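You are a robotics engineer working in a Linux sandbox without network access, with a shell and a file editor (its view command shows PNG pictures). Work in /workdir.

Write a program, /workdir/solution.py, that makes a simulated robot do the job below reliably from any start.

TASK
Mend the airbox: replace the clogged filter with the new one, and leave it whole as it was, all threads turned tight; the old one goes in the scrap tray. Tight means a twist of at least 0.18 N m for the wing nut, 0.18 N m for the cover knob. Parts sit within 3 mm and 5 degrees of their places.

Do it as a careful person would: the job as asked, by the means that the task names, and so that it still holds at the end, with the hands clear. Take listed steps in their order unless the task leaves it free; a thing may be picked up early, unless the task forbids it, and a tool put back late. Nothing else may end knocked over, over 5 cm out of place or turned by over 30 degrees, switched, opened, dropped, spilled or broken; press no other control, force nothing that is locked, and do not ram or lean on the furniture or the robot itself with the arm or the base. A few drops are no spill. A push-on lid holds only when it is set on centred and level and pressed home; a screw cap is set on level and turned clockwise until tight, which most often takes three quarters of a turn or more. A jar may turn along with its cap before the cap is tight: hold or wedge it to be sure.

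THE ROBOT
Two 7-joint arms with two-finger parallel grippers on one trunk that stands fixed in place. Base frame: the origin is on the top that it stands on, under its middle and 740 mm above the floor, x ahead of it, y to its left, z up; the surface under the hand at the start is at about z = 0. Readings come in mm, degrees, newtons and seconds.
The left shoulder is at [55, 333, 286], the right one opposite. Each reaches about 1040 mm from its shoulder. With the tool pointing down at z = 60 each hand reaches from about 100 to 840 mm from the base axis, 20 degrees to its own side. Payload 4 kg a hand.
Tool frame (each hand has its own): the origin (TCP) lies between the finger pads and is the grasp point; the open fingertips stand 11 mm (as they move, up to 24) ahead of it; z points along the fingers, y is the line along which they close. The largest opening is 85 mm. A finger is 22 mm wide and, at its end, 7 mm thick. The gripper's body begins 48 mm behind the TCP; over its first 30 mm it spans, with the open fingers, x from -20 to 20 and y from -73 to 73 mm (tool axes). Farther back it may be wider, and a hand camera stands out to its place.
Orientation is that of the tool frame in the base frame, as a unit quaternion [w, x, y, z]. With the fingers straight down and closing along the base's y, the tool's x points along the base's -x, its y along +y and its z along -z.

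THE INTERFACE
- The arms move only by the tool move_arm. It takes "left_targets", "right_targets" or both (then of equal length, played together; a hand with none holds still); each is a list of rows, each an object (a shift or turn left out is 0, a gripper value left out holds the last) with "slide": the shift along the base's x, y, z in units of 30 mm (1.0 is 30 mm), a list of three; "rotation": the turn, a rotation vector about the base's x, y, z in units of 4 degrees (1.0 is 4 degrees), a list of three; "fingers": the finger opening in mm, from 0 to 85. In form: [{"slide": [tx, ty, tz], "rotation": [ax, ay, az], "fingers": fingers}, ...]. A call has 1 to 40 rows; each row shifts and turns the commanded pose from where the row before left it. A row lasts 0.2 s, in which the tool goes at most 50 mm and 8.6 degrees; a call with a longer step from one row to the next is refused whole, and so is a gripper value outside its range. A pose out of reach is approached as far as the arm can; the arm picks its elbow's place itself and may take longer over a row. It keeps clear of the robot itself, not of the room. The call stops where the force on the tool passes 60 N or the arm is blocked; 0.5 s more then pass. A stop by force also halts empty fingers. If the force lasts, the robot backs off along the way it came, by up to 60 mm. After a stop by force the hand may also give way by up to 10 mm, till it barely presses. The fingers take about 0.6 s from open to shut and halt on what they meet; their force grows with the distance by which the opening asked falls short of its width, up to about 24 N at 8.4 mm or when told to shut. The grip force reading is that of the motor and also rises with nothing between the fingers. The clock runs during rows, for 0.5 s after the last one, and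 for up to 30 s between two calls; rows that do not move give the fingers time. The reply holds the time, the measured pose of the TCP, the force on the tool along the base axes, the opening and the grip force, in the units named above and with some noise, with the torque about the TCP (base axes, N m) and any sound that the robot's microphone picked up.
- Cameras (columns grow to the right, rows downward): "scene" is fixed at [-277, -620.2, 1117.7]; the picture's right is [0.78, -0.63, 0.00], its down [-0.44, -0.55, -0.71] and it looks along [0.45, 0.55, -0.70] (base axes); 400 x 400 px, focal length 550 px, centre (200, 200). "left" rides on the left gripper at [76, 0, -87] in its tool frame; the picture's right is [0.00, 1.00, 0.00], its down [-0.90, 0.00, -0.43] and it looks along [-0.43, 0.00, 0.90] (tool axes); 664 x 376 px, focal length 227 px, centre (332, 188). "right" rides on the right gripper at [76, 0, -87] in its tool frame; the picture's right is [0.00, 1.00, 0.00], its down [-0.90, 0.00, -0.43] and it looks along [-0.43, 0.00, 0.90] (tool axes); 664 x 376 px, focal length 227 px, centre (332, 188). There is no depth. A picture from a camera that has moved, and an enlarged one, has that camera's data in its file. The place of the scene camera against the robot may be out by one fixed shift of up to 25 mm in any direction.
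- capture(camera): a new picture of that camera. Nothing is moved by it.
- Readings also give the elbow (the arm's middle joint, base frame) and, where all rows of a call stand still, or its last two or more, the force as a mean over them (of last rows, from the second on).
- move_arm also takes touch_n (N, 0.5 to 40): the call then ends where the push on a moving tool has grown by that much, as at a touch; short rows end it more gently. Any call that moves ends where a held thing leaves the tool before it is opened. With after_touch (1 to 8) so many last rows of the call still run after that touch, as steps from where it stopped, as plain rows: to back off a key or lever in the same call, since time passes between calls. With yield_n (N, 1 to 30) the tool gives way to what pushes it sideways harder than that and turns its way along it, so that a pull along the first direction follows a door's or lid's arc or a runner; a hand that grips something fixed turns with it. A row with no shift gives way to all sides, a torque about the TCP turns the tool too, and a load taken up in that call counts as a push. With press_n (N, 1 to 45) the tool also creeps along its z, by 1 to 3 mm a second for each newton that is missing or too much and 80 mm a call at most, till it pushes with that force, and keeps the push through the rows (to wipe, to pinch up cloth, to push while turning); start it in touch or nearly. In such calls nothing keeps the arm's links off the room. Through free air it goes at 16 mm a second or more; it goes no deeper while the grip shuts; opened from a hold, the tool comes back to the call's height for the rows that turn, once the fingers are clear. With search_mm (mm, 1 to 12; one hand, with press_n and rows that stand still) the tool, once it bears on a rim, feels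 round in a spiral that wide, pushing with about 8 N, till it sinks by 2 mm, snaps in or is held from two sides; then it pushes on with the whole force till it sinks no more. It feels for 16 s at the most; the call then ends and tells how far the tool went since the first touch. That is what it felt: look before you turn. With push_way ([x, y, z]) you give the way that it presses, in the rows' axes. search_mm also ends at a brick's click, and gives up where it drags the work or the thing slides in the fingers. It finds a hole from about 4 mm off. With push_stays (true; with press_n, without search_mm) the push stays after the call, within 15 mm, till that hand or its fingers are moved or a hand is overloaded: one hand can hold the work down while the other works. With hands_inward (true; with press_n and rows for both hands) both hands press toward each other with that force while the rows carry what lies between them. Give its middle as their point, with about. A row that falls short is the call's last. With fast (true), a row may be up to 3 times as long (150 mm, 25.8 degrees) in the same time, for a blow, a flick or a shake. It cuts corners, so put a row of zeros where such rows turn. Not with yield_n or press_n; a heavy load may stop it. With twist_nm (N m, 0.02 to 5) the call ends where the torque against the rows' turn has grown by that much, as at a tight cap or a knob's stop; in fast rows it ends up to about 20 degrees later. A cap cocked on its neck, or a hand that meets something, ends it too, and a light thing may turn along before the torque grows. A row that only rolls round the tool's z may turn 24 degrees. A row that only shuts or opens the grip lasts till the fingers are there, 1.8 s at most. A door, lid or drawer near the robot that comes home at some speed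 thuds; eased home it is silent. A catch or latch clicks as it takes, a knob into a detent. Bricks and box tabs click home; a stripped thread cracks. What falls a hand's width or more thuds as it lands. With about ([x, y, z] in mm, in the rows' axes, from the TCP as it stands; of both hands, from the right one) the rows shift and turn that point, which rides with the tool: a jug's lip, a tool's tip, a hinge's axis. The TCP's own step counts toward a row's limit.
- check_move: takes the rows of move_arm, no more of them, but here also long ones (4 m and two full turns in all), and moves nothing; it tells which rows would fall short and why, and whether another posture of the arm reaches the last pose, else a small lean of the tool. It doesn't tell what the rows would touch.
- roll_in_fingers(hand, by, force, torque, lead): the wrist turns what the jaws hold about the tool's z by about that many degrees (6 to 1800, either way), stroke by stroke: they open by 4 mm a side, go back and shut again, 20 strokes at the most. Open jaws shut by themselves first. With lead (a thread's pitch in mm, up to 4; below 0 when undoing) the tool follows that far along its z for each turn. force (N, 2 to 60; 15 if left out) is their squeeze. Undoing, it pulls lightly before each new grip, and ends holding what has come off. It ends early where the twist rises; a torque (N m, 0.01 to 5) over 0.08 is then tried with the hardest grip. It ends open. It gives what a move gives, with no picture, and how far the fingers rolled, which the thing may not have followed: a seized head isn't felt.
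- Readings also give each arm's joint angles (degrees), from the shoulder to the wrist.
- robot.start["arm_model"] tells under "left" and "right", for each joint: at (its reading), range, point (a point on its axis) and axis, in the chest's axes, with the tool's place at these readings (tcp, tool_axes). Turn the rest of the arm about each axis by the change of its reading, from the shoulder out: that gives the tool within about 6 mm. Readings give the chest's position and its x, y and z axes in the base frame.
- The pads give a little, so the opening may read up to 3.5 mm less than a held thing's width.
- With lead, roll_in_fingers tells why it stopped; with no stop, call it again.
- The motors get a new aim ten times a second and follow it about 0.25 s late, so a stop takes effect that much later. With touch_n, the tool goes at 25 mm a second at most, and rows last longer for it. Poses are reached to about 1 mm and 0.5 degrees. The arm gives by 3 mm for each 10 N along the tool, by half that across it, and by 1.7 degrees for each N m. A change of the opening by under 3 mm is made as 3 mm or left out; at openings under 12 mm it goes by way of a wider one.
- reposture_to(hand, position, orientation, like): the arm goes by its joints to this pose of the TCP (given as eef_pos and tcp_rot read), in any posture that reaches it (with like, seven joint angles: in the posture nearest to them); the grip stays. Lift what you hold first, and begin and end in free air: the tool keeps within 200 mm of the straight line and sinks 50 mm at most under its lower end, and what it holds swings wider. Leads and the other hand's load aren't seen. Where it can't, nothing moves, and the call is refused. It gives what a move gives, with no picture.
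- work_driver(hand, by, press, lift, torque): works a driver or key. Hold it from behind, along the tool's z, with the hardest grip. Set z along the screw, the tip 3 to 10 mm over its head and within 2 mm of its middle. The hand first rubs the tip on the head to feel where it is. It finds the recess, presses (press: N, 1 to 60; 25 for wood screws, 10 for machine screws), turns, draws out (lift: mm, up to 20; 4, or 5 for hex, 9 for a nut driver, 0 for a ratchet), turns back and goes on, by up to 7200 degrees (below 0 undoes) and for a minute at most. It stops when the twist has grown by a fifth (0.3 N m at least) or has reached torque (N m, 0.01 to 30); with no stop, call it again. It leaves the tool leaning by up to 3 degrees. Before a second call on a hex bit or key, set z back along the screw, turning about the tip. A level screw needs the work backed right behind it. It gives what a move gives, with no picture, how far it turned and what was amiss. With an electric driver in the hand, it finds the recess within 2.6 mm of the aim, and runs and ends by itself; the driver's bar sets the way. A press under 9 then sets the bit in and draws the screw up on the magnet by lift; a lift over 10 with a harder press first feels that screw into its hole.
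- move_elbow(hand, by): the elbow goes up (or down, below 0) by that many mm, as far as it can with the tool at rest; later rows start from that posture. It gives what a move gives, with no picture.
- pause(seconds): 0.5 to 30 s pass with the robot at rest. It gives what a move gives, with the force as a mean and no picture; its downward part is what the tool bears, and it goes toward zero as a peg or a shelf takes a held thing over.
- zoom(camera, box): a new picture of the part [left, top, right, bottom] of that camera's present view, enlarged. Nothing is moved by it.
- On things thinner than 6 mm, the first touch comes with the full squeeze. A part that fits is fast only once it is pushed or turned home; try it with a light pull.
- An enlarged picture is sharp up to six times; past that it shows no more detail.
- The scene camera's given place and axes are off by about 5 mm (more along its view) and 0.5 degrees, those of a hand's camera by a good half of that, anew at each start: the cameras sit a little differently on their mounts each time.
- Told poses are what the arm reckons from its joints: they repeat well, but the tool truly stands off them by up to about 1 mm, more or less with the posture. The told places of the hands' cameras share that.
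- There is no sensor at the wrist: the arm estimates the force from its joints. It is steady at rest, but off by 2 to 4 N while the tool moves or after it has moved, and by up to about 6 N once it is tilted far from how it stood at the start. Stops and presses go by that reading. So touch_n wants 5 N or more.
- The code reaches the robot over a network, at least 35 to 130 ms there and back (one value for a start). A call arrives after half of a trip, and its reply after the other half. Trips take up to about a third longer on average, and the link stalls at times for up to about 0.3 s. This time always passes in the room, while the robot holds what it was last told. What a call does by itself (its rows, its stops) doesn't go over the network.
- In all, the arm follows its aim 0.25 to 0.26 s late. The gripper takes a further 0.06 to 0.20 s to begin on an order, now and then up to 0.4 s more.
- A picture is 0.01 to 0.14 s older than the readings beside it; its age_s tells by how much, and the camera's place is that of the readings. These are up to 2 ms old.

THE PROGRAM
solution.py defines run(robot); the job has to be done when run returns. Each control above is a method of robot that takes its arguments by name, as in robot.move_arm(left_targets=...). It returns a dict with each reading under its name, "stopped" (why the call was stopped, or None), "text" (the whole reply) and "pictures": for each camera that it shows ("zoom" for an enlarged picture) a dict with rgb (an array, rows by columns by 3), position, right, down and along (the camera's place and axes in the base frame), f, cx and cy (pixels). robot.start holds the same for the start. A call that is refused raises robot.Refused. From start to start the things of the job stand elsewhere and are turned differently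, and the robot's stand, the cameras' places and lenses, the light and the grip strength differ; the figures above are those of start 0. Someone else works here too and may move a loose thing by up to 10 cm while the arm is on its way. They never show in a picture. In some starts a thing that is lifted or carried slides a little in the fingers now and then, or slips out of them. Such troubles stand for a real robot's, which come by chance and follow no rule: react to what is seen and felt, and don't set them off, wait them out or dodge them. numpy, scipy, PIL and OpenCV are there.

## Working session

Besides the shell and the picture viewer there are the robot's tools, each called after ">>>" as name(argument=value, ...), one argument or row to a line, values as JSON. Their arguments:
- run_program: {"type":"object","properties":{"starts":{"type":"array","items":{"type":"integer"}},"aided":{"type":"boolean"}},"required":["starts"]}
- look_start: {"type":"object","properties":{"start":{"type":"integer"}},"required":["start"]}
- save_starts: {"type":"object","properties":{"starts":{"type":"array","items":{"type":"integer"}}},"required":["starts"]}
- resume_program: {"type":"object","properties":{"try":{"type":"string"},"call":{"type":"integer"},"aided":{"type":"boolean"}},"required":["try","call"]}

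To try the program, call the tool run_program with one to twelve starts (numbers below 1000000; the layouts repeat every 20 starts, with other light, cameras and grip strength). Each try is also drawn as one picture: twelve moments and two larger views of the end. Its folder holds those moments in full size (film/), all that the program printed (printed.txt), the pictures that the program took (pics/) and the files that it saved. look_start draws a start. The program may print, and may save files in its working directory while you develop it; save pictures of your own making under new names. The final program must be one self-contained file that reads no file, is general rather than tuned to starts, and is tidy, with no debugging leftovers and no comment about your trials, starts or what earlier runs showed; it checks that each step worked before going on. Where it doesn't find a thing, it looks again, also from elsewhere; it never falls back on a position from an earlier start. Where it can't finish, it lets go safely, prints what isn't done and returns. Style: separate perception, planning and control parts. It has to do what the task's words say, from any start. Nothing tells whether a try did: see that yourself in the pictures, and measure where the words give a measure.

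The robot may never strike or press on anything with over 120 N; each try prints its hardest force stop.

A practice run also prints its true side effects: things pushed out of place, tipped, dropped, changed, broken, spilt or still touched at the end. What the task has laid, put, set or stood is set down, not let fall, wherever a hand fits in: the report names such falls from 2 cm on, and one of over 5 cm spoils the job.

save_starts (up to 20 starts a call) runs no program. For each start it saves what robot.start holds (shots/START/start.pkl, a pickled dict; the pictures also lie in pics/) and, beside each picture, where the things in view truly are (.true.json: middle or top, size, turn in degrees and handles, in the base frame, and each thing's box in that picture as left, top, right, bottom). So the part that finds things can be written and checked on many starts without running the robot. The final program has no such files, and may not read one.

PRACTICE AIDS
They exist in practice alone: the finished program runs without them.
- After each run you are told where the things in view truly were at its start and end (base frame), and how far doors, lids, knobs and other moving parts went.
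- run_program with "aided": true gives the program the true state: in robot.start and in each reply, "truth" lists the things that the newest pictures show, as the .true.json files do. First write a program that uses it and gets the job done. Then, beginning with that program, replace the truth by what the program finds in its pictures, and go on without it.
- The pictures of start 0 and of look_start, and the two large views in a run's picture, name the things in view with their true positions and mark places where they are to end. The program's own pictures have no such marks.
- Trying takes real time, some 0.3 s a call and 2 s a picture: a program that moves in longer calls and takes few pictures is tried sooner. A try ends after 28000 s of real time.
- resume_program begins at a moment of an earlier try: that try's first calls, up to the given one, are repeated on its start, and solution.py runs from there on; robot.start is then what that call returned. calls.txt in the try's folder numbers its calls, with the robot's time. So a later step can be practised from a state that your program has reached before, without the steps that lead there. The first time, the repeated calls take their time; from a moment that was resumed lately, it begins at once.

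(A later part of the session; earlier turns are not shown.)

```bash
cd /workdir; ls; ls src dev; wc -l src/*; cat dev/build.sh; cat dev/ed.py; cat src/a_head.py src/b_shape.py src/c_parts.py
```

```text
dev
pics
runs
shots
solution.py
src
start0
dev:
base.py
build.sh
clean.py
dims.py
dims4.pkl
e1.py
e10.py
e11.py
e12.py
e2.py
e3.py
e4.py
e5.py
e6.py
e7.py
e8.py
e9.py
ed.py
hand_all0.png
hand_all1.png
m.py
mk.sh
mont.py
scene_all.png
solution.py
t1.py
t2.py
t3.py
t4.py
t5.py
t6.py
t7.py
t8.py
t9.py
tab.py
v.png
v2.png
vt.py

src:
a_head.py
b_shape.py
c_parts.py
d_view.py
e_fit.py
f_find.py
g_plan.py
h_hand.py
i_job.py
z_dev.py
  111 src/a_head.py
  101 src/b_shape.py
   77 src/c_parts.py
   96 src/d_view.py
   84 src/e_fit.py
  130 src/f_find.py
  132 src/g_plan.py
  161 src/h_hand.py
  529 src/i_job.py
   57 src/z_dev.py
 1478 total
#!/bin/sh
# build.sh [dev]  -> solution.py
cd /workdir/src; cat [a-y]_*.py > /workdir/dev/clean.py
if [ "$1" = dev ]; then cat /workdir/dev/clean.py z_dev.py $2 > ../solution.py; else cp /workdir/dev/clean.py ../solution.py; fi
cd /tmp && python3 -c "exec(compile(open('/workdir/solution.py').read(),'s','exec'))" && wc -l /workdir/dev/clean.py
def sub(p,*pairs):
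    p='/workdir/src/'+p; s=open(p).read()
    for a,b in pairs:
        if isinstance(a,tuple):
            i=s.index(a[0]); j=s.index(a[1],i) if a[1] else len(s); s=s[:i]+b+s[j:]
        else:
            assert s.count(a)==1,(a,s.count(a)); s=s.replace(a,b)
    open(p,'w').write(s)
"""Mend the airbox: swap the clogged filter for the new one and screw it all together again.

The file has five parts: geometry, the parts' models, perception, planning, control, and
last the job itself.  Lengths are in mm, angles in degrees, places in the base frame.
"""
import itertools
from dataclasses import dataclass

import cv2
import numpy as np
from scipy import ndimage
from scipy.spatial.transform import Rotation


# ======================================================================================
# Geometry
# ======================================================================================

UP = np.array([0.0, 0.0, 1.0])


def turn(vector):
    """Rotation matrix of a rotation vector."""
    return Rotation.from_rotvec(np.asarray(vector, float), degrees=True).as_matrix()


def turn_vector(matrix):
    return Rotation.from_matrix(matrix).as_rotvec(degrees=True)


def yaw_of(matrix):
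    """The part of a rotation that is about the vertical."""
    _, _, z, w = Rotation.from_matrix(matrix).as_quat()
    return wrap(2 * np.degrees(np.arctan2(z, w)))


def wrap(angle, period=360.0):
    return (angle + period / 2) % period - period / 2


def bearing(vector):
    return np.degrees(np.arctan2(vector[1], vector[0]))


def heading(angle):
    return np.array([np.cos(np.radians(angle)), np.sin(np.radians(angle)), 0.0])


def unit(vectors):
    return vectors / (np.linalg.norm(vectors, axis=-1, keepdims=True) + 1e-12)


def apart(a, b):
    """Distance of two places, seen from above."""
    return float(np.hypot(a[0] - b[0], a[1] - b[1]))


def level(place, z):
    return np.array([place[0], place[1], z], float)


class Pose:
    """A rigid frame; calling it carries points from the frame to its parent."""

    def __init__(self, p=(0, 0, 0), R=None):
        self.p = np.array(p, float)
        self.R = np.eye(3) if R is None else R

    def __call__(self, points):
        return np.asarray(points, float) @ self.R.T + self.p

    def __matmul__(self, other):
        return Pose(self(other.p), self.R @ other.R)

    def inverse(self):
        return Pose(-self.p @ self.R, self.R.T)

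    def moved(self, shift, rotation=(0, 0, 0)):
        return Pose(self.p + shift, turn(rotation) @ self.R)

    @property
    def axis(self):
        return self.R[:, 2]

    @property
    def tilt(self):
        return np.degrees(np.arccos(np.clip(self.R[2, 2], -1, 1)))

    @property
    def spin(self):
        return yaw_of(self.R)


def upright(place, spin=0.0):
    return Pose(place, turn(UP * spin))


def disc(radius):
    return cv2.getStructuringElement(cv2.MORPH_ELLIPSE, (2 * int(radius) + 1,) * 2)


DOWN = np.diag([-1.0, 1.0, -1.0])


def tool_pose(place, yaw, lean=0.0):
    """The fingers point down, turned by yaw and leaning about the line they close along."""
    return Pose(place, turn(UP * yaw) @ turn([0, lean, 0]) @ DOWN)


def tool_yaw(tool):
    return yaw_of(tool.R @ DOWN)


# ======================================================================================
# Models of the parts
# ======================================================================================

class Outline2D:
    """A polygon that tells quickly which points lie well inside it."""

    CELL = 0.1

    def __init__(self, corners):
        self.corners = np.array(corners, float)
        self.origin = self.corners.min(0) - 1
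        cells = np.round((self.corners - self.origin) / self.CELL).astype(np.int32)
        mask = cv2.fillPoly(np.zeros(cells.max(0)[::-1] + 10, np.uint8), [cells], 1)
        self.mask = cv2.erode(mask, np.ones((7, 7), np.uint8)) > 0

    def holds(self, a, b):
        rows, columns = self.mask.shape
        i = np.clip(((b - self.origin[1]) / self.CELL + 0.5).astype(int), 0, rows - 1)
        j = np.clip(((a - self.origin[0]) / self.CELL + 0.5).astype(int), 0, columns - 1)
        return self.mask[i, j]

    def sides(self):
        return zip(self.corners, np.roll(self.corners, -1, 0))


def sample_line(start, end, spacing):
    """Rows of point and direction along a straight edge."""
    start, end = np.asarray(start, float), np.asarray(end, float)
    count = max(1, round(np.linalg.norm(end - start) / spacing))
    points = start + np.outer((np.arange(count) + 0.5) / count, end - start)
    return np.hstack([points, np.tile(unit(end - start), (count, 1))])


class Prism:
    """A polygon drawn out between two levels; `order` puts its three axes on x, y, z."""

    def __init__(self, corners, low, high, order=(0, 1, 2)):
        self.outline, self.low, self.high, self.order = Outline2D(corners), low, high, list(order)

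    def holds(self, points):
        a, b, c = (points[..., k] for k in np.argsort(self.order))
        return self.outline.holds(a, b) & (c > self.low + 0.3) & (c < self.high - 0.3)

    def edges(self, spacing):
        lines = []
        for a, b in self.outline.sides():
            lines += [([*a, c], [*b, c]) for c in (self.low, self.high)]
            lines.append(([*a, self.low], [*a, self.high]))
        return np.vstack([sample_line(np.take(a, self.order), np.take(b, self.order), spacing)
                          for a, b in lines])


class Shape:
    """A turned body, given by its anticlockwise (radius, height) section, plus prisms."""

    def __init__(self, section, prisms=(), period=None):
        self.section, self.prisms, self.period = Outline2D(section), prisms, period
        outlines = [self.section] + [prism.outline for prism in prisms]
        self.spacing = 0.5 + max(outline.corners[:, 0].max() for outline in outlines) / 20
        edges = [prism.edges(self.spacing) for prism in prisms]
        for radius, z in self.section.corners[self.section.corners[:, 0] > 0]:
            angle = np.linspace(0, 2 * np.pi, max(24, int(6.3 * radius / self.spacing)), False)
            c, s, o = np.cos(angle), np.sin(angle), 0 * angle
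            edges.append(np.column_stack([radius * c, radius * s, z + o, -s, c, o]))
        self.edges = np.vstack(edges)
        self.points = self.edges[:, :3]
        self.radius = np.hypot(*self.points[:, :2].T).max()
        self.height = self.points[:, 2].max()
        self.middle = UP * (self.height + self.points[:, 2].min()) / 2
        self.bound = np.linalg.norm(self.points - self.middle, axis=1).max()
        lattice = np.mgrid[-1:1:25j, -1:1:25j, 0:1:25j].reshape(3, -1).T * self.points.max(0)
        self.bulk = lattice[self.holds(lattice)]

    def holds(self, points):
        inside = self.section.holds(np.hypot(points[..., 0], points[..., 1]), points[..., 2])
        for prism in self.prisms:
            inside |= prism.holds(points)
        return inside

    def hides(self, points, eye):
        """Which points this body hides from the eye (all in its own frame)."""
        rays = unit(eye - points)
        nearest = np.einsum("ij,ij->i", self.middle - points, rays)
        steps = np.maximum(nearest[:, None] + np.arange(-self.bound, self.bound, 0.7), 0)
        return self.holds(points[:, None] + steps[..., None] * rays[:, None]).any(1)

    def contour(self, eye):
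        """Rows of point and direction on the edges and side lines that the eye sees."""
        rows = [self.edges]
        for (r0, z0), (r1, z1) in self.section.sides():
            if z1 - z0 < 2 or r0 <= 0:
                continue
            cosine = (r0 + (r1 - r0) * (eye[2] - z0) / (z1 - z0)) / (np.hypot(*eye[:2]) + 1e-9)
            for side in (-1, 1) if abs(cosine) < 1 else ():
                out = heading(bearing(eye) + side * np.degrees(np.arccos(cosine)))
                rows.append(sample_line(r0 * out + z0 * UP, r1 * out + z1 * UP, self.spacing))
        rows = np.vstack(rows)
        return rows[~self.hides(rows[:, :3], eye)]


def star(points, outer, inner):
    return [(outer, inner)[k % 2] * heading(180 * k / points)[:2] for k in range(2 * points)]


def fingertip(opening):
    """How far the fingertips stand ahead of the TCP at this opening."""
    return float(np.interp(opening, [20, 36, 50, 58, 70, 85], [24.5, 23.3, 21.2, 19.6, 16.4, 11]))


WING = [(6, 2), (10, 2), (18.3, 10.3), (18.6, 17), (15, 19), (10, 18), (6, 10)]
KNOB_SHAPE = Shape([(3, 0), (8.8, 0), (8.8, 12), (0, 12), (0, 10), (3, 10)],
                   [Prism(star(10, 18.55, 15.85), 11, 22.9)], period=36)
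COVER_SHAPE = Shape([(39, 0), (41, 0), (41, 56), (27, 66), (27, 86), (25, 88), (3.7, 88),
                     (3.7, 86), (25, 85), (25, 65), (39, 55)])
NUT_SHAPE = Shape([(4.3, 0), (8, 0), (7.05, 9), (4.3, 9)],
                  [Prism([(side * x, z) for x, z in WING], -1.6, 1.6, (0, 2, 1)) for side in (1, -1)],
                  period=180)
RETAINER_SHAPE = Shape([(5.2, 0), (26.05, 0), (26.05, 2), (12, 2), (12, 11), (5.2, 11)])
FILTER_SHAPE = Shape([(13.25, 0), (29, 0), (29, 3.5), (28, 3.5), (28, 46.5), (29, 46.5), (29, 49.7),
                      (13.25, 50)])
STUD_SHAPE = Shape([(0, -98), (3, -98), (3, -42), (4.1, -42), (4.1, -28.6), (2.6, -28.6), (2.6, -14.5),
                    (3, -14.5), (3, -0.6), (2.45, 0), (0, 0)])
TRAY_SHAPE = Shape([(0, 0), (1, 0), (0, 1)],
                   [Prism([(75, -53), (75, 53), (68, 60), (-68, 60), (-75, 53), (-75, -53), (-68, -60),
                           (68, -60)], 28, 30)], period=180)
STUD_TOP = 134.0
DISH_RADIUS, DISH_TOP = 47.0, 41.0
TRAY_FLOOR = 4.0


@dataclass(eq=False)
class Colour:
    """A colour, measured against the table's grey."""
    redness: tuple          # range of log(red / green)
    yellowness: tuple       # range of log(green / blue)
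    light: float = 0.0      # least brightness
    share: float = 0.15     # of a part's pixels that show it


RED = Colour((0.35, 9), (-0.2, 0.16))
ORANGE = Colour((0.25, 9), (0.17, 9))
BRASS = Colour((-0.1, 0.24), (0.17, 9))
BROWN = Colour((0.07, 0.26), (0.04, 0.22))
GREY = Colour((-0.15, 0.15), (-0.15, 0.15))
PALE = Colour((-0.15, 0.15), (-0.15, 0.15), light=1.1, share=0.45)


@dataclass(eq=False)
class Part:
    name: str
    shape: Shape
    colour: Colour
    seat: float = 0.0       # height of its foot in the airbox
    pinch: float = 0.0      # height over its foot at which the pads take it
    bite: float = 0.0       # how far the fingertips reach past that
    width: float = 0.0      # what the jaws then read
    opening: float = 0.0    # opening to come down on it with
    pitch: float = 0.0      # of its thread, if it has one
    thread: float = 0.0     # height of its foot where the thread begins to take
    pose: Pose = None       # where it was last seen

    @property
    def middle(self):
        return self.pose(self.shape.middle)


def make_parts():
    """Knob, cover, wing nut, retainer, old filter, new filter, tray."""
    return (Part("cover knob", KNOB_SHAPE, GREY, 124, 16, 9.5, 35.3, 54, 1.0, 129.6),
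            Part("cover", COVER_SHAPE, RED, 36, 79, 8, 53.8, 76),
            Part("wing nut", NUT_SHAPE, BRASS, 97, 5, 3, 14.6, 46, 1.25, 104.8),
            Part("retainer", RETAINER_SHAPE, GREY, 86, 7, 2.5, 24, 42),
            Part("clogged filter", FILTER_SHAPE, BROWN, 36, 40, 9, 57.8, 82),
            Part("new filter", FILTER_SHAPE, ORANGE, 36, 40, 9, 57.8, 82),
            Part("scrap tray", TRAY_SHAPE, PALE))
```

```bash
cd /workdir; cat src/d_view.py src/e_fit.py src/f_find.py
```

```text
# ======================================================================================
# Perception
# ======================================================================================

class View:
    """One picture of a hand camera, with the hand's state and the picture's gradients."""

    def __init__(self, picture, tool, opening, mount, grey):
        axes = np.column_stack([picture[key] for key in ("right", "down", "along")])
        self.told = Pose(picture["position"], Rotation.from_matrix(axes).as_matrix())
        self.camera = self.told @ mount
        self.tool, self.opening, self.grey = tool, opening, grey
        self.f = picture["f"]
        self.centre = np.array([picture["cx"], picture["cy"]]) - 0.5
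        self.rgb = cv2.GaussianBlur(np.asarray(picture["rgb"], np.float32), (0, 0), 0.9)
        tone = 16 * np.sqrt(self.rgb + 10)
        self.slopes = [cv2.Sobel(tone, cv2.CV_32F, *order, scale=1 / 8) for order in ((1, 0), (0, 1))]
        self.steepness = np.sqrt((self.slopes[0] ** 2 + self.slopes[1] ** 2).mean(2))
        self.grain = max(0.25, np.percentile(self.steepness, 35))

    def project(self, points, camera=None):
        local = (camera or self.camera).inverse()(points)
        return self.f * local[..., :2] / np.maximum(local[..., 2:], 1) + self.centre

    def onto(self, pixels, z):
        """Where the rays through these pixels meet the level z."""
        flat = (np.asarray(pixels, float) - self.centre) / self.f
        rays = np.concatenate([flat, np.ones_like(flat[..., :1])], -1) @ self.camera.R.T
        return self.camera.p + rays * (z - self.camera.p[2]) / np.minimum(rays[..., 2:], -1e-3)

    def scale(self, point):
        """Pixels to the millimetre at a point."""
        return self.f / max(20.0, (point - self.camera.p) @ self.camera.axis)

    def shows(self, pixels, margin=3):
        size = np.array(self.rgb.shape[1::-1])
        return ((pixels >= margin) & (pixels < size - 1 - margin)).all(-1)

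    def sample(self, image, pixels):
        return cv2.remap(image, pixels.astype(np.float32), None, cv2.INTER_LINEAR,
                         borderMode=cv2.BORDER_CONSTANT)

    def table_pixels(self):
        """Pixels spread over the table's top in front of the robot."""
        pixels = self.project(np.mgrid[120:460:10, -400:400:10, 0:1].reshape(3, -1).T)
        return np.round(pixels[self.shows(pixels)]).astype(int)

    def coloured(self, colour):
        """Mask of the pixels of this colour."""
        red, green, blue = np.moveaxis(np.log((self.rgb + 4) / (self.grey + 4)), 2, 0)
        mask = np.exp(green) > colour.light
        for value, (low, high) in ((red - green, colour.redness), (green - blue, colour.yellowness)):
            mask &= (low < value) & (value < high)
        return mask

    def behind_fingers(self, points):
        into_tool = self.tool.inverse()
        start, eye = into_tool(points), into_tool(self.camera.p)
        hidden = np.zeros(len(points), bool)
        for side in (-1, 1):
            box = np.array([[-12, side * (self.opening / 2 - 0.5), -60],
                            [12, side * (self.opening / 2 + 20), fingertip(self.opening) + 1]])
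            cuts = (box[:, None] - start) / (eye - start + 1e-9)
            hidden |= np.maximum(cuts.min(0).max(1), 0) < cuts.max(0).min(1)
        return hidden

    def contour(self, shape, pose, others=()):
        """The model's visible edge points (in its frame), their pixels and their normals."""
        rows = shape.contour(pose.inverse()(self.camera.p))
        points = pose(rows[:, :3])
        pixels = self.project(points)
        along = self.project(points + 0.1 * rows[:, 3:] @ pose.R.T) - pixels
        keep = self.shows(pixels) & ~self.behind_fingers(points)
        keep &= np.linalg.norm(along, axis=1) > 0.025 * self.scale(pose.p)
        for other, place in others:
            into = place.inverse()
            keep &= ~other.hides(into(points), into(self.camera.p))
        return rows[keep, :3], pixels[keep], unit(along[keep, ::-1] * [1, -1])

    def edges_near(self, pixels, normals, reach):
        """For each point the offset of the likeliest edge along its normal, and its merit."""
        offsets = np.arange(-np.ceil(reach) - 1, np.ceil(reach) + 2)
        spots = pixels[:, None] + offsets[:, None] * normals[:, None]
        gx, gy = (self.sample(slope, spots) for slope in self.slopes)
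        nx, ny = normals[:, 0, None, None], normals[:, 1, None, None]
        across = np.sqrt(((gx * nx + gy * ny) ** 2).mean(2))
        along = np.sqrt(((gx * ny - gy * nx) ** 2).mean(2))
        before, here, after = across[:, :-2], across[:, 1:-1], across[:, 2:]
        clear = np.maximum(here - 1.8 * along[:, 1:-1] - 1.5 * self.grain, 0)
        merit = clear / (clear + 2 * self.grain) * (here >= before) * (here > after)
        best = (merit * np.exp(-(offsets[1:-1] / reach) ** 2)).argmax(1)
        pick = np.arange(len(best)), best
        fraction = (after - before)[pick] / (2 * (2 * here - before - after)[pick].clip(1e-6))
        return offsets[1:-1][best] + fraction.clip(-0.5, 0.5), merit[pick]


COARSE_TO_FINE = (2.0, 1.3, 0.8, 0.5, 0.35, 0.35)


def align(arrange, give, reaches=COARSE_TO_FINE):
    """Pull models onto the edges in some pictures; gives the state and the share of edges met.

    arrange(state) lists (view, mount, shape, pose, others); `give` says how far each entry
    of the state is expected to stray from zero.
    """
    give = np.asarray(give, float)
    state, met = np.zeros(len(give)), 0.0
    for reach in reaches:
        nudged = [arrange(state + 0.01 * step) for step in np.eye(len(give))]
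        slopes, gaps, merits = [], [], []
        for k, (view, mount, shape, pose, others) in enumerate(arrange(state)):
            view.camera = view.told @ mount
            points, pixels, normals = view.contour(shape, pose, others)
            if len(points) == 0:
                continue
            scale = view.scale(pose(shape.middle))
            offsets, merit = view.edges_near(pixels, normals, max(1.5, reach * scale))
            moved = [view.project(terms[k][3](points), view.told @ terms[k][1]) for terms in nudged]
            slopes.append(((np.array(moved) - pixels) * normals).sum(2).T / (0.01 * scale))
            gaps.append(offsets / scale)
            merits.append(merit)
        if not gaps:
            return state, 0.0
        slopes, gaps, merits = np.vstack(slopes), np.concatenate(gaps), np.concatenate(merits)
        step = np.zeros(len(give))
        for spread in reach * np.array([1.0, 0.6, 0.4, 0.3]):
            weights = merits / (1 + ((gaps - slopes @ step) / spread) ** 2) / (1.2 * reach) ** 2
            normal = slopes.T @ (slopes * weights[:, None]) + np.diag(give ** -2.0)
            step = np.linalg.solve(normal, slopes.T @ (weights * gaps) - state / give ** 2)
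        state += step
        met = np.mean(merits * np.exp(-((gaps - slopes @ step) / reach) ** 2))
    return state, met


def refine(views, shape, pose, give, others=(), reaches=COARSE_TO_FINE):
    """The pose near this one that fits best; `give` is for x, y, z and the turns about them."""
    mounts = [view.told.inverse() @ view.camera for view in views]

    def arrange(state):
        moved = pose.moved(state[:3], state[3:])
        return [(view, mount, shape, moved, others) for view, mount in zip(views, mounts)]

    state, met = align(arrange, give, reaches)
    return pose.moved(state[:3], state[3:]), met


def edge_maps(view, tolerance):
    """For each of twelve directions, how clear an edge lies within so many pixels."""
    gx, gy = view.slopes
    xx, xy, yy = (gx * gx).mean(2), (gx * gy).mean(2), (gy * gy).mean(2)
    direction = np.degrees(np.arctan2(2 * xy, xx - yy)) / 2
    clear = np.maximum(view.steepness - 2.5 * view.grain, 0)
    clear = clear / (clear + 3 * view.grain)
    maps = [cv2.dilate(clear * np.clip(1.5 - np.abs(wrap(direction - angle, 180)) / 14, 0, 1), disc(tolerance))
            for angle in range(0, 180, 15)]
    return np.array([cv2.GaussianBlur(m.astype(np.float32), (0, 0), 0.4 + tolerance / 3) for m in maps])


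def sweep(view, shape, poses, radius, others=()):
    """Slide each pose level within the radius; gives (score, best place) for each, best first."""
    scale = view.scale(poses[0].p)
    step = max(1.0, 1.5 / scale, radius / 25)
    maps = edge_maps(view, 0.55 * step * scale)
    grid = np.mgrid[-radius:radius + step:step, -radius:radius + step:step, 0:1].reshape(3, -1).T
    grid = grid[np.linalg.norm(grid, axis=1) <= radius]
    found = []
    for pose in poses:
        points, _, normals = view.contour(shape, pose, others)
        if len(points) < 20:
            continue
        some = np.linspace(0, len(points) - 1, 160).astype(int)
        bins = np.round(np.arctan2(normals[some, 1], normals[some, 0]) * 12 / np.pi).astype(int) % 12
        pixels = np.round(view.project(pose(points[some]) + grid[:, None])).astype(int)
        shown = view.shows(pixels)
        pixels *= shown[..., None]
        scores = (maps[bins, pixels[..., 1], pixels[..., 0]] * shown).mean(1)
        found.append((scores.max(), pose.moved(grid[scores.argmax()])))
    return sorted(found, key=lambda item: -item[0])


LEAST_MERIT = 0.3


def spins(part, step):
    """The turns about its axis under which a part has to be looked for."""
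    period = part.shape.period
    return np.arange(0, period, step) if period else [part.pose.spin if part.pose else 0.0]


def colour_share(view, part, pose):
    pixels = np.round(view.project(pose(part.shape.bulk))).astype(int)
    pixels = pixels[view.shows(pixels)]
    return view.coloured(part.colour)[pixels[:, 1], pixels[:, 0]].mean() if len(pixels) else 1.0


def recognise(view, part, poses, radius, others=(), tilt=0.01):
    """The part's pose, if the picture shows it near one of these poses."""
    give = [9, 9, 4, tilt, tilt, 6 if part.shape.period else 0.01]
    best, merit = None, LEAST_MERIT
    for _, pose in sweep(view, part.shape, poses, radius, others)[:3]:
        pose, met = refine([view], part.shape, pose, give, others)
        met *= min(1.0, colour_share(view, part, pose) / part.colour.share)
        if met > merit:
            best, merit = pose, met
    return best


def on_level(view, part, pose, z, others=()):
    """Fit again with the part's height held at z, which makes its place more exact."""
    eye, middle = view.camera.p, pose(part.shape.middle)
    shift = (middle - eye) * (z - pose.p[2]) / (middle[2] - eye[2])
    give = [3, 3, 0.05, 0.01, 0.01, 4 if part.shape.period else 0.01]
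    return refine([view], part.shape, pose.moved(shift), give, others, COARSE_TO_FINE[2:])[0]


def on_axis(view, part, pose, stud, others=()):
    """Fit again with the part held on the stud's axis, which makes its height more exact."""
    eye, middle = view.camera.p, pose(part.shape.middle)
    ray = middle - eye
    z = pose.p[2] + ray[2] * ((stud - middle)[:2] @ ray[:2]) / (ray[:2] @ ray[:2])
    give = [0.03, 0.03, 3, 0.01, 0.01, 4]
    return refine([view], part.shape, upright(level(stud, z), pose.spin), give, others,
                  COARSE_TO_FINE[1:])[0]


def calibrate(views, cover, knob):
    """From several views of the shut airbox: the camera's mount, the cover's and knob's poses."""
    rows, offsets, turns = [], [], []
    for view in views:
        above = [(knob.shape, cover.pose.moved(UP * cover.shape.height))]
        pose = recognise(view, cover, [cover.pose], 18, above)
        if pose is None:
            return None
        rows.append(np.hstack([np.eye(3)[:, :2], -view.told.R]))
        offsets.append(pose.p - UP * cover.seat)
        tops = [upright(pose.p + UP * cover.shape.height, spin) for spin in spins(knob, 4)]
        turns.append(np.exp(2j * np.pi * sweep(view, knob.shape, tops, 2)[0][1].spin / knob.shape.period))
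    guess = np.linalg.lstsq(np.vstack(rows), np.concatenate(offsets), rcond=None)[0]
    spin = np.angle(sum(turns)) * knob.shape.period / (2 * np.pi)

    def unpack(state):
        return (Pose(guess[2:] + state[:3], turn(state[3:6])),
                upright(level(guess[:2] + state[6:8], cover.seat)),
                upright(level(guess[:2] + state[8:10], knob.seat), spin + state[10]))

    def arrange(state):
        mount, below, above = unpack(state)
        terms = []
        for view, stray in zip(views, state[11:].reshape(-1, 3)):
            terms.append((view, mount, cover.shape, below.moved(stray), [(knob.shape, above)]))
            terms.append((view, mount, knob.shape, above.moved(stray), ()))
        return terms

    state, met = align(arrange, [3] * 3 + [0.4] * 3 + [3] * 4 + [5] + [0.15] * 3 * len(views))
    return unpack(state) if met > LEAST_MERIT else None


def bare_table(view):
    """Mask of the table's top where nothing lies on it: the wide stretch without sharp edges."""
    sharp = 2.2 + 1.5 * view.grain
    calm = cv2.erode((view.steepness < sharp).astype(np.uint8), disc(2))
    labels = ndimage.label(calm)[0]
    pixels = view.table_pixels()
    votes = np.bincount(labels[pixels[:, 1], pixels[:, 0]], minlength=2)
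    bare = cv2.dilate((labels == 1 + votes[1:].argmax()).astype(np.uint8), disc(2)) > 0
    labels = ndimage.label(~bare)[0]
    return ~np.isin(labels, labels[~bare & (view.steepness > 1.7 * sharp)])


def likely_places(view, part, z):
    """Places at height z where a wide picture shows a patch of the part's colour and size."""
    mask = ~bare_table(view) if part.colour is GREY else view.coloured(part.colour)
    mask = ndimage.binary_fill_holes(cv2.morphologyEx(mask.astype(np.uint8), cv2.MORPH_CLOSE, disc(2)))
    depth = cv2.GaussianBlur(cv2.distanceTransform(mask.astype(np.uint8), cv2.DIST_L2, 5), (0, 0), 1.5)
    rows, columns = np.nonzero((depth > 0.8) & (depth == ndimage.maximum_filter(depth, 11)))
    found = []
    for place, size in zip(view.onto(np.column_stack([columns, rows]), z), depth[rows, columns]):
        share = size / view.scale(place) / part.shape.bound
        if 0.15 < share < 1.6 and -90 < place[0] < 750 and abs(place[1]) < 700:
            found.append((abs(np.log(share / 0.7)), place))
    places = []
    for _, place in sorted(found, key=lambda item: item[0]):
        if all(apart(place, other) > 0.5 * part.shape.bound for other in places):
            places.append(place)
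    return places


class TableMap:
    """How high things may stand on each cell of the table, carved from wide pictures."""

    CELL, CORNER, SIZE, CEILING = 5.0, np.array([-100.0, -750.0]), (190, 300), 280

    def __init__(self, views):
        self.places = np.moveaxis(np.indices(self.SIZE), 0, -1) * self.CELL + self.CORNER
        self.heights = np.full(self.SIZE, self.CEILING, np.float32)
        for view in views:
            bare = bare_table(view).astype(np.float32)
            for z in range(0, self.CEILING, 10):
                points = np.dstack([self.places, np.full(self.SIZE, z)])
                free = view.sample(bare, view.project(points)) > 0.5
                self.heights[free] = np.minimum(self.heights[free], z)

    def around(self, place, radius):
        return np.linalg.norm(self.places - place[:2], axis=2) < radius

    def cells(self, points):
        index = np.round((points[..., :2] - self.CORNER) / self.CELL).astype(int)
        return tuple(np.moveaxis(np.clip(index, 0, np.array(self.SIZE) - 1), -1, 0))
```

```bash
cd /workdir; cat src/g_plan.py src/h_hand.py
```

```text
# ======================================================================================
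# Planning
# ======================================================================================

class Reach:
    """What one arm reaches with its elbow up."""

    def __init__(self, model, chest):
        points = np.array(model["point"], float)
        self.shoulder = points[1] + chest
        self.sense = np.sign(model["axis"][0][2])      # the two arms count their joints opposite ways
        self.upper = np.linalg.norm(points[3] - points[1])
        self.fore = np.linalg.norm(points[5] - points[3])
        self.hand = np.linalg.norm(model["tcp"] - points[5])

    def to_wrist(self, tool):
        return tool.p - self.hand * tool.axis - self.shoulder

    def easy_yaw(self, tool):
        """The tool's yaw at which the last joint is in the middle of its range."""
        return bearing(self.to_wrist(tool)) + 180

    def posture(self, tool):
        """The joint angles with the whole arm in one upright plane; None out of reach."""
        span = self.to_wrist(tool)
        length = np.linalg.norm(span)
        if not 275 < length < self.upper + self.fore - 35:
            return None
        rise = np.degrees(np.arcsin(span[2] / length))
        shoulder, wrist = (np.degrees(np.arccos((near ** 2 + length ** 2 - far ** 2) / (2 * near * length)))
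                           for near, far in ((self.upper, self.fore), (self.fore, self.upper)))
        forearm = heading(bearing(span)) * np.cos(np.radians(rise - wrist)) + UP * np.sin(np.radians(rise - wrist))
        bend = np.degrees(np.arccos(np.clip(forearm @ tool.axis, -1, 1)))
        twist = wrap(tool_yaw(tool) - self.easy_yaw(tool))
        return [self.sense * bearing(span), 90 - rise - shoulder, 0, shoulder + wrist, 0, bend, self.sense * twist]

    def strain(self, tool):
        """Near 0 for an easy pose, more towards the joints' limits, infinite past them."""
        joints = self.posture(tool)
        if joints is None or joints[5] > 112:
            return np.inf
        stretch = np.linalg.norm(self.to_wrist(tool)) - 480
        return (stretch / 190) ** 6 + (joints[5] / 105) ** 8 + (joints[6] / 130) ** 6


def gripper_points(opening):
    """Points on the underside of the gripper, in the tool frame."""
    tip, jaw = fingertip(opening), opening / 2
    slabs = [((-11, 11), (jaw, jaw + 9), tip), ((-11, 11), (jaw + 9, jaw + 22), tip - 16),
             ((-14, 14), (jaw + 22, min(73, jaw + 40)), -20), ((-20, 20), (0, 73), -48),
             ((-45, 45), (0, 50), -78), ((50, 100), (0, 35), -68), ((-80, 80), (0, 50), -160)]
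    points = np.vstack([np.mgrid[x0:x1:(2 + (x1 - x0) // 14) * 1j, y0:y1:(2 + (y1 - y0) // 14) * 1j,
                                 z:z:1j].reshape(3, -1).T for (x0, x1), (y0, y1), z in slabs])
    return np.vstack([points, points * [1, -1, 1]])


def grip_on(part, pose, yaw, lean=0.0):
    """The tool's pose for holding an upright part."""
    axis = tool_pose(pose.p, yaw, lean).axis
    corner = part.bite * np.cos(np.radians(lean)) + 9 * abs(np.sin(np.radians(lean)))
    rise = max(0.0, corner - max(part.bite, part.pinch - 2))
    pinch = pose(UP * part.pinch) + UP * rise
    return tool_pose(pinch - (fingertip(part.width) - part.bite) * axis, yaw, lean)


def grip_yaws(part, pose, step=15):
    """The yaws at which the jaws lie flat on the part."""
    return pose.spin + np.arange(0, 360, part.shape.period or step)


def glide(start, goal, yaw_change, step):
    """Poses from start to goal, at most a row apart, with the yaw going the way given."""
    leans = [turn(-UP * tool_yaw(pose)) @ pose.R for pose in (start, goal)]
    tipping = turn_vector(leans[1] @ leans[0].T)
    degrees = np.hypot(yaw_change, np.linalg.norm(tipping))
    count = int(np.ceil(max(np.linalg.norm(goal.p - start.p) / step, degrees / 8, 1)))
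    return [Pose(start.p + share * (goal.p - start.p),
                 turn(UP * (tool_yaw(start) + share * yaw_change)) @ turn(share * tipping) @ leans[0])
            for share in np.arange(1, count + 1) / count]


class Terrain:
    """What is in the way when one part is handled: the table's map and all other parts."""

    MARGINS = ((5, 60.0), (15, 4.0), (30, 1.0))     # mm, and the cost of coming nearer than that

    def __init__(self, table, stud, parts):
        self.table, self.stud = table, stud
        heights = table.heights.copy()
        columns = [(stud, 8, STUD_TOP)]
        for part in parts:
            points = part.pose(part.shape.points)
            columns.append((part.middle, max(apart(p, part.middle) for p in points), points[:, 2].max()))
        for place, radius, top in columns:
            cells = table.around(place, radius + 2)
            heights[cells] = np.maximum(heights[cells], top)
        self.room = ndimage.distance_transform_edt(heights == 0) * table.CELL
        self.grown = [cv2.dilate(heights, disc(margin / table.CELL)) for margin, _ in self.MARGINS]

    def crowding(self, tool, opening):
        points = tool(gripper_points(opening))
        cells = self.table.cells(points)
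        return sum(cost * ((grown[cells] > 0) & (points[:, 2] < grown[cells] + margin / 2)).any()
                   for grown, (margin, cost) in zip(self.grown, self.MARGINS))

    def clear_height(self, path, points):
        """How high the TCP has to be for these points of the tool to pass over everything."""
        offsets = np.array([points @ pose.R.T for pose in path])
        places = offsets + np.array([pose.p for pose in path])[:, None]
        return (self.grown[1][self.table.cells(places)] + 10 - offsets[..., 2]).max()

    def best_grip(self, reach, part, pose, lean, yaw=None):
        """Cost and tool pose of the best way to hold the part there, near this yaw if one is given."""
        options = [(np.inf, None)]
        for angle in grip_yaws(part, pose):
            tool = grip_on(part, pose, angle, lean)
            cost = reach.strain(tool) + (lean / 25) ** 2
            if cost < np.inf:
                cost += self.crowding(tool, part.opening)
                options.append((cost + (0 if yaw is None else abs(wrap(angle - yaw)) / 200), tool))
        return min(options, key=lambda option: option[0])

    def free_spots(self, part, near):
        """Bare places to stand the part on, the handiest first."""
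        places, room = self.table.places[::4, ::4].reshape(-1, 2), self.room[::4, ::4].ravel()
        to_stud = np.linalg.norm(places - self.stud[:2], axis=1)
        spare = room - part.shape.radius
        cost = (to_stud + np.linalg.norm(places - near[:2], axis=1)) / 2 + 3 * np.maximum(50 - spare, 0)
        usable = np.flatnonzero((spare > 22) & (to_stud > 85 + part.shape.radius) & (places[:, 0] > 170))
        return [level(places[k], 0) for k in usable[np.argsort(cost[usable])]]


# ======================================================================================
# Control
# ======================================================================================

class Mishap(Exception):
    """A step went wrong; it may be tried again."""


class Hand:
    """One arm with its gripper and camera."""

    TOUCH = 6.0     # N

    def __init__(self, robot, side, readings):
        self.robot, self.side, self.readings = robot, side, readings
        self.reach = Reach(readings["arm_model"][side], np.array(readings["chest position"]))
        self.aim = self.pose            # the commanded pose
        self.mount = Pose()             # how its camera sits off the place that is told
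        self.lens = None                # its camera's pose on the tool, focal length, centre and size
        self.grey = None                # the table's colour as its camera sees it
        self.load, self.hold = None, None       # the part it holds, and its pose in the tool frame

    def reading(self, name):
        return np.array(self.readings[f"{self.side}_{name}"], float)

    @property
    def pose(self):
        return Pose(self.reading("eef_pos"), Rotation.from_quat(np.roll(self.reading("tcp_rot"), -1)).as_matrix())

    @property
    def width(self):
        return float(self.reading("width"))

    @property
    def twist(self):
        return self.reading("moment")[2]

    def send(self, rows, **options):
        """Play the rows; tells why they were stopped, if they were."""
        reply = self.robot.move_arm(**{f"{self.side}_targets": rows}, **options)
        self.readings.update(reply)
        return reply["stopped"]

    def follow(self, path, fingers=None, linger=0, **options):
        """Go through these poses; tells whether a touch or twist that was asked for ended it."""
        for first in range(0, len(path), 36):
            poses = [self.aim] + path[first:first + 36]
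            rows = [{"slide": ((b.p - a.p) / 30).tolist(), "rotation": (turn_vector(b.R @ a.R.T) / 4).tolist()}
                    for a, b in zip(poses, poses[1:])]
            if fingers is not None:
                rows[0]["fingers"] = float(fingers)
            stopped = self.send(rows + [{}] * linger, **options)
            felt = bool(stopped) and "as was asked" in stopped
            self.aim = self.on_line(poses) if felt else self.pose if stopped else poses[-1]
            if self.load and self.width < self.load.width - 6:
                self.load.pose, self.load = self.pose @ self.hold, None
                raise Mishap("it slipped out of the fingers")
            if felt:
                return True
            if stopped:
                raise Mishap(stopped.split(";")[0])
        return False

    def on_line(self, poses):
        """The commanded pose after a touch: on the line of these poses, as far as the tool got."""
        way, here = unit(poses[-1].p - poses[0].p), self.pose
        turned = wrap(tool_yaw(here) - tool_yaw(poses[0])) * (not np.allclose(poses[0].R, poses[1].R, atol=0.01))
        return poses[0].moved(way * ((here.p - poses[0].p) @ way), UP * turned)

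    def path_to(self, goal, step=45):
        """The straight path, rolling the way that keeps the last joint within its range."""
        joint = self.reading("joint angles")[6] * self.reach.sense
        easy = [self.reach.easy_yaw(pose) for pose in (self.aim, goal)]
        now = joint + wrap(tool_yaw(self.aim) - easy[0] - joint)
        change = wrap(tool_yaw(goal) - tool_yaw(self.aim))
        then = now + change - wrap(easy[1] - easy[0])
        return glide(self.aim, goal, change - 360 * np.sign(then) * (abs(then) > 190), step)

    def move(self, goal, step=45, **options):
        """Go to a pose through free air, and make sure of being there."""
        for _ in range(3):
            if self.follow(self.path_to(goal, step), **options):
                return True
            miss = self.pose.p - goal.p
            if np.linalg.norm(miss) < 2.5 and np.linalg.norm(turn_vector(self.pose.R @ goal.R.T)) < 1.5:
                self.aim = self.aim.moved(0.25 * miss)
                return False
            self.aim = self.pose
        raise Mishap(f"the {self.side} arm did not get where it was sent")

    def swing(self, goal):
        """Go to a pose by the joints, which also sets the elbow upright; for free air only."""
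        self.readings.update(self.robot.reposture_to(
            hand=self.side, position=goal.p.tolist(), like=[float(a) for a in self.reach.posture(goal)],
            orientation=np.roll(Rotation.from_matrix(goal.R).as_quat(), 1).tolist()))
        self.aim = self.pose

    @property
    def is_contorted(self):
        return abs(self.reading("joint angles")[0] - self.reach.sense * bearing(self.reach.to_wrist(self.pose))) > 70

    def rise(self, by, step=3, **options):
        """Shift straight up, or down, whatever the tool bears."""
        return self.follow(glide(self.aim, self.aim.moved(UP * by), 0, step), **options)

    def feel_down(self, z):
        """Lower the TCP to this height; tells whether it came to bear on something on the way."""
        while self.aim.p[2] > z + 0.1:
            if self.rise(z - self.aim.p[2], step=4, touch_n=self.TOUCH) or self.pose.p[2] > z + 1.2:
                before = self.pose.p[2]
                self.rise(-2.5)
                if before - self.pose.p[2] < 1.2:
                    self.rise(self.pose.p[2] - self.aim.p[2] - 0.5)
                    return True
        return False

    def helix(self, axis, angle, pitch, step):
        """Poses that turn the tool about an upright axis as a thread of this pitch does."""
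        count = int(np.ceil(abs(angle) / step))
        arm = self.aim.p - level(axis, self.aim.p[2])
        return [self.aim.moved(turn(UP * a) @ arm - arm + UP * pitch * a / 360, UP * a)
                for a in angle * np.arange(1, count + 1) / count]

    def roll(self, angle, pitch=0.0, **options):
        """Turn an upright tool about its own axis; anticlockwise from above is positive."""
        return self.follow(self.helix(self.aim.p, angle, pitch, 20), **options)

    def fingers(self, opening):
        self.send([{"fingers": float(opening)}, {}, {}])

    def close(self, part):
        self.fingers(0)
        if not -3 < self.width - part.width < 5:
            raise Mishap("the fingers did not close on it squarely")
        self.load, self.hold = part, self.pose.inverse() @ part.pose

    def release(self):
        part, self.load = self.load, None
        part.pose = self.pose @ self.hold
        self.fingers(part.opening)

    def look(self, point=None, half=None):
        """A picture: the whole view, or `half` mm to each side of a point, enlarged."""
        picture = self.robot.capture(camera=self.side)["pictures"][self.side] if point is None else \
            self.robot.zoom(camera=self.side, box=self.box_around(point, half))["pictures"]["zoom"]
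        view = View(picture, self.pose, self.width, self.mount, self.grey)
        if point is None:
            self.lens = (self.pose.inverse() @ view.told, view.f, view.centre, view.rgb.shape[1::-1])
        if self.grey is None:
            columns, rows = view.table_pixels().T
            view.grey = self.grey = np.median(view.rgb[rows, columns], axis=0)
        return view

    def box_around(self, point, half):
        seat, f, centre, size = self.lens
        x, y, depth = (self.pose @ seat @ self.mount).inverse()(point)
        radius = min(max(f * half * np.linalg.norm([x, y, depth]) / depth ** 2, 25), size[1] / 2)
        middle = np.clip(centre + f * np.array([x, y]) / depth, radius, np.array(size) - radius)
        return [int(edge) for edge in (*(middle - radius), *(middle + radius))]
```

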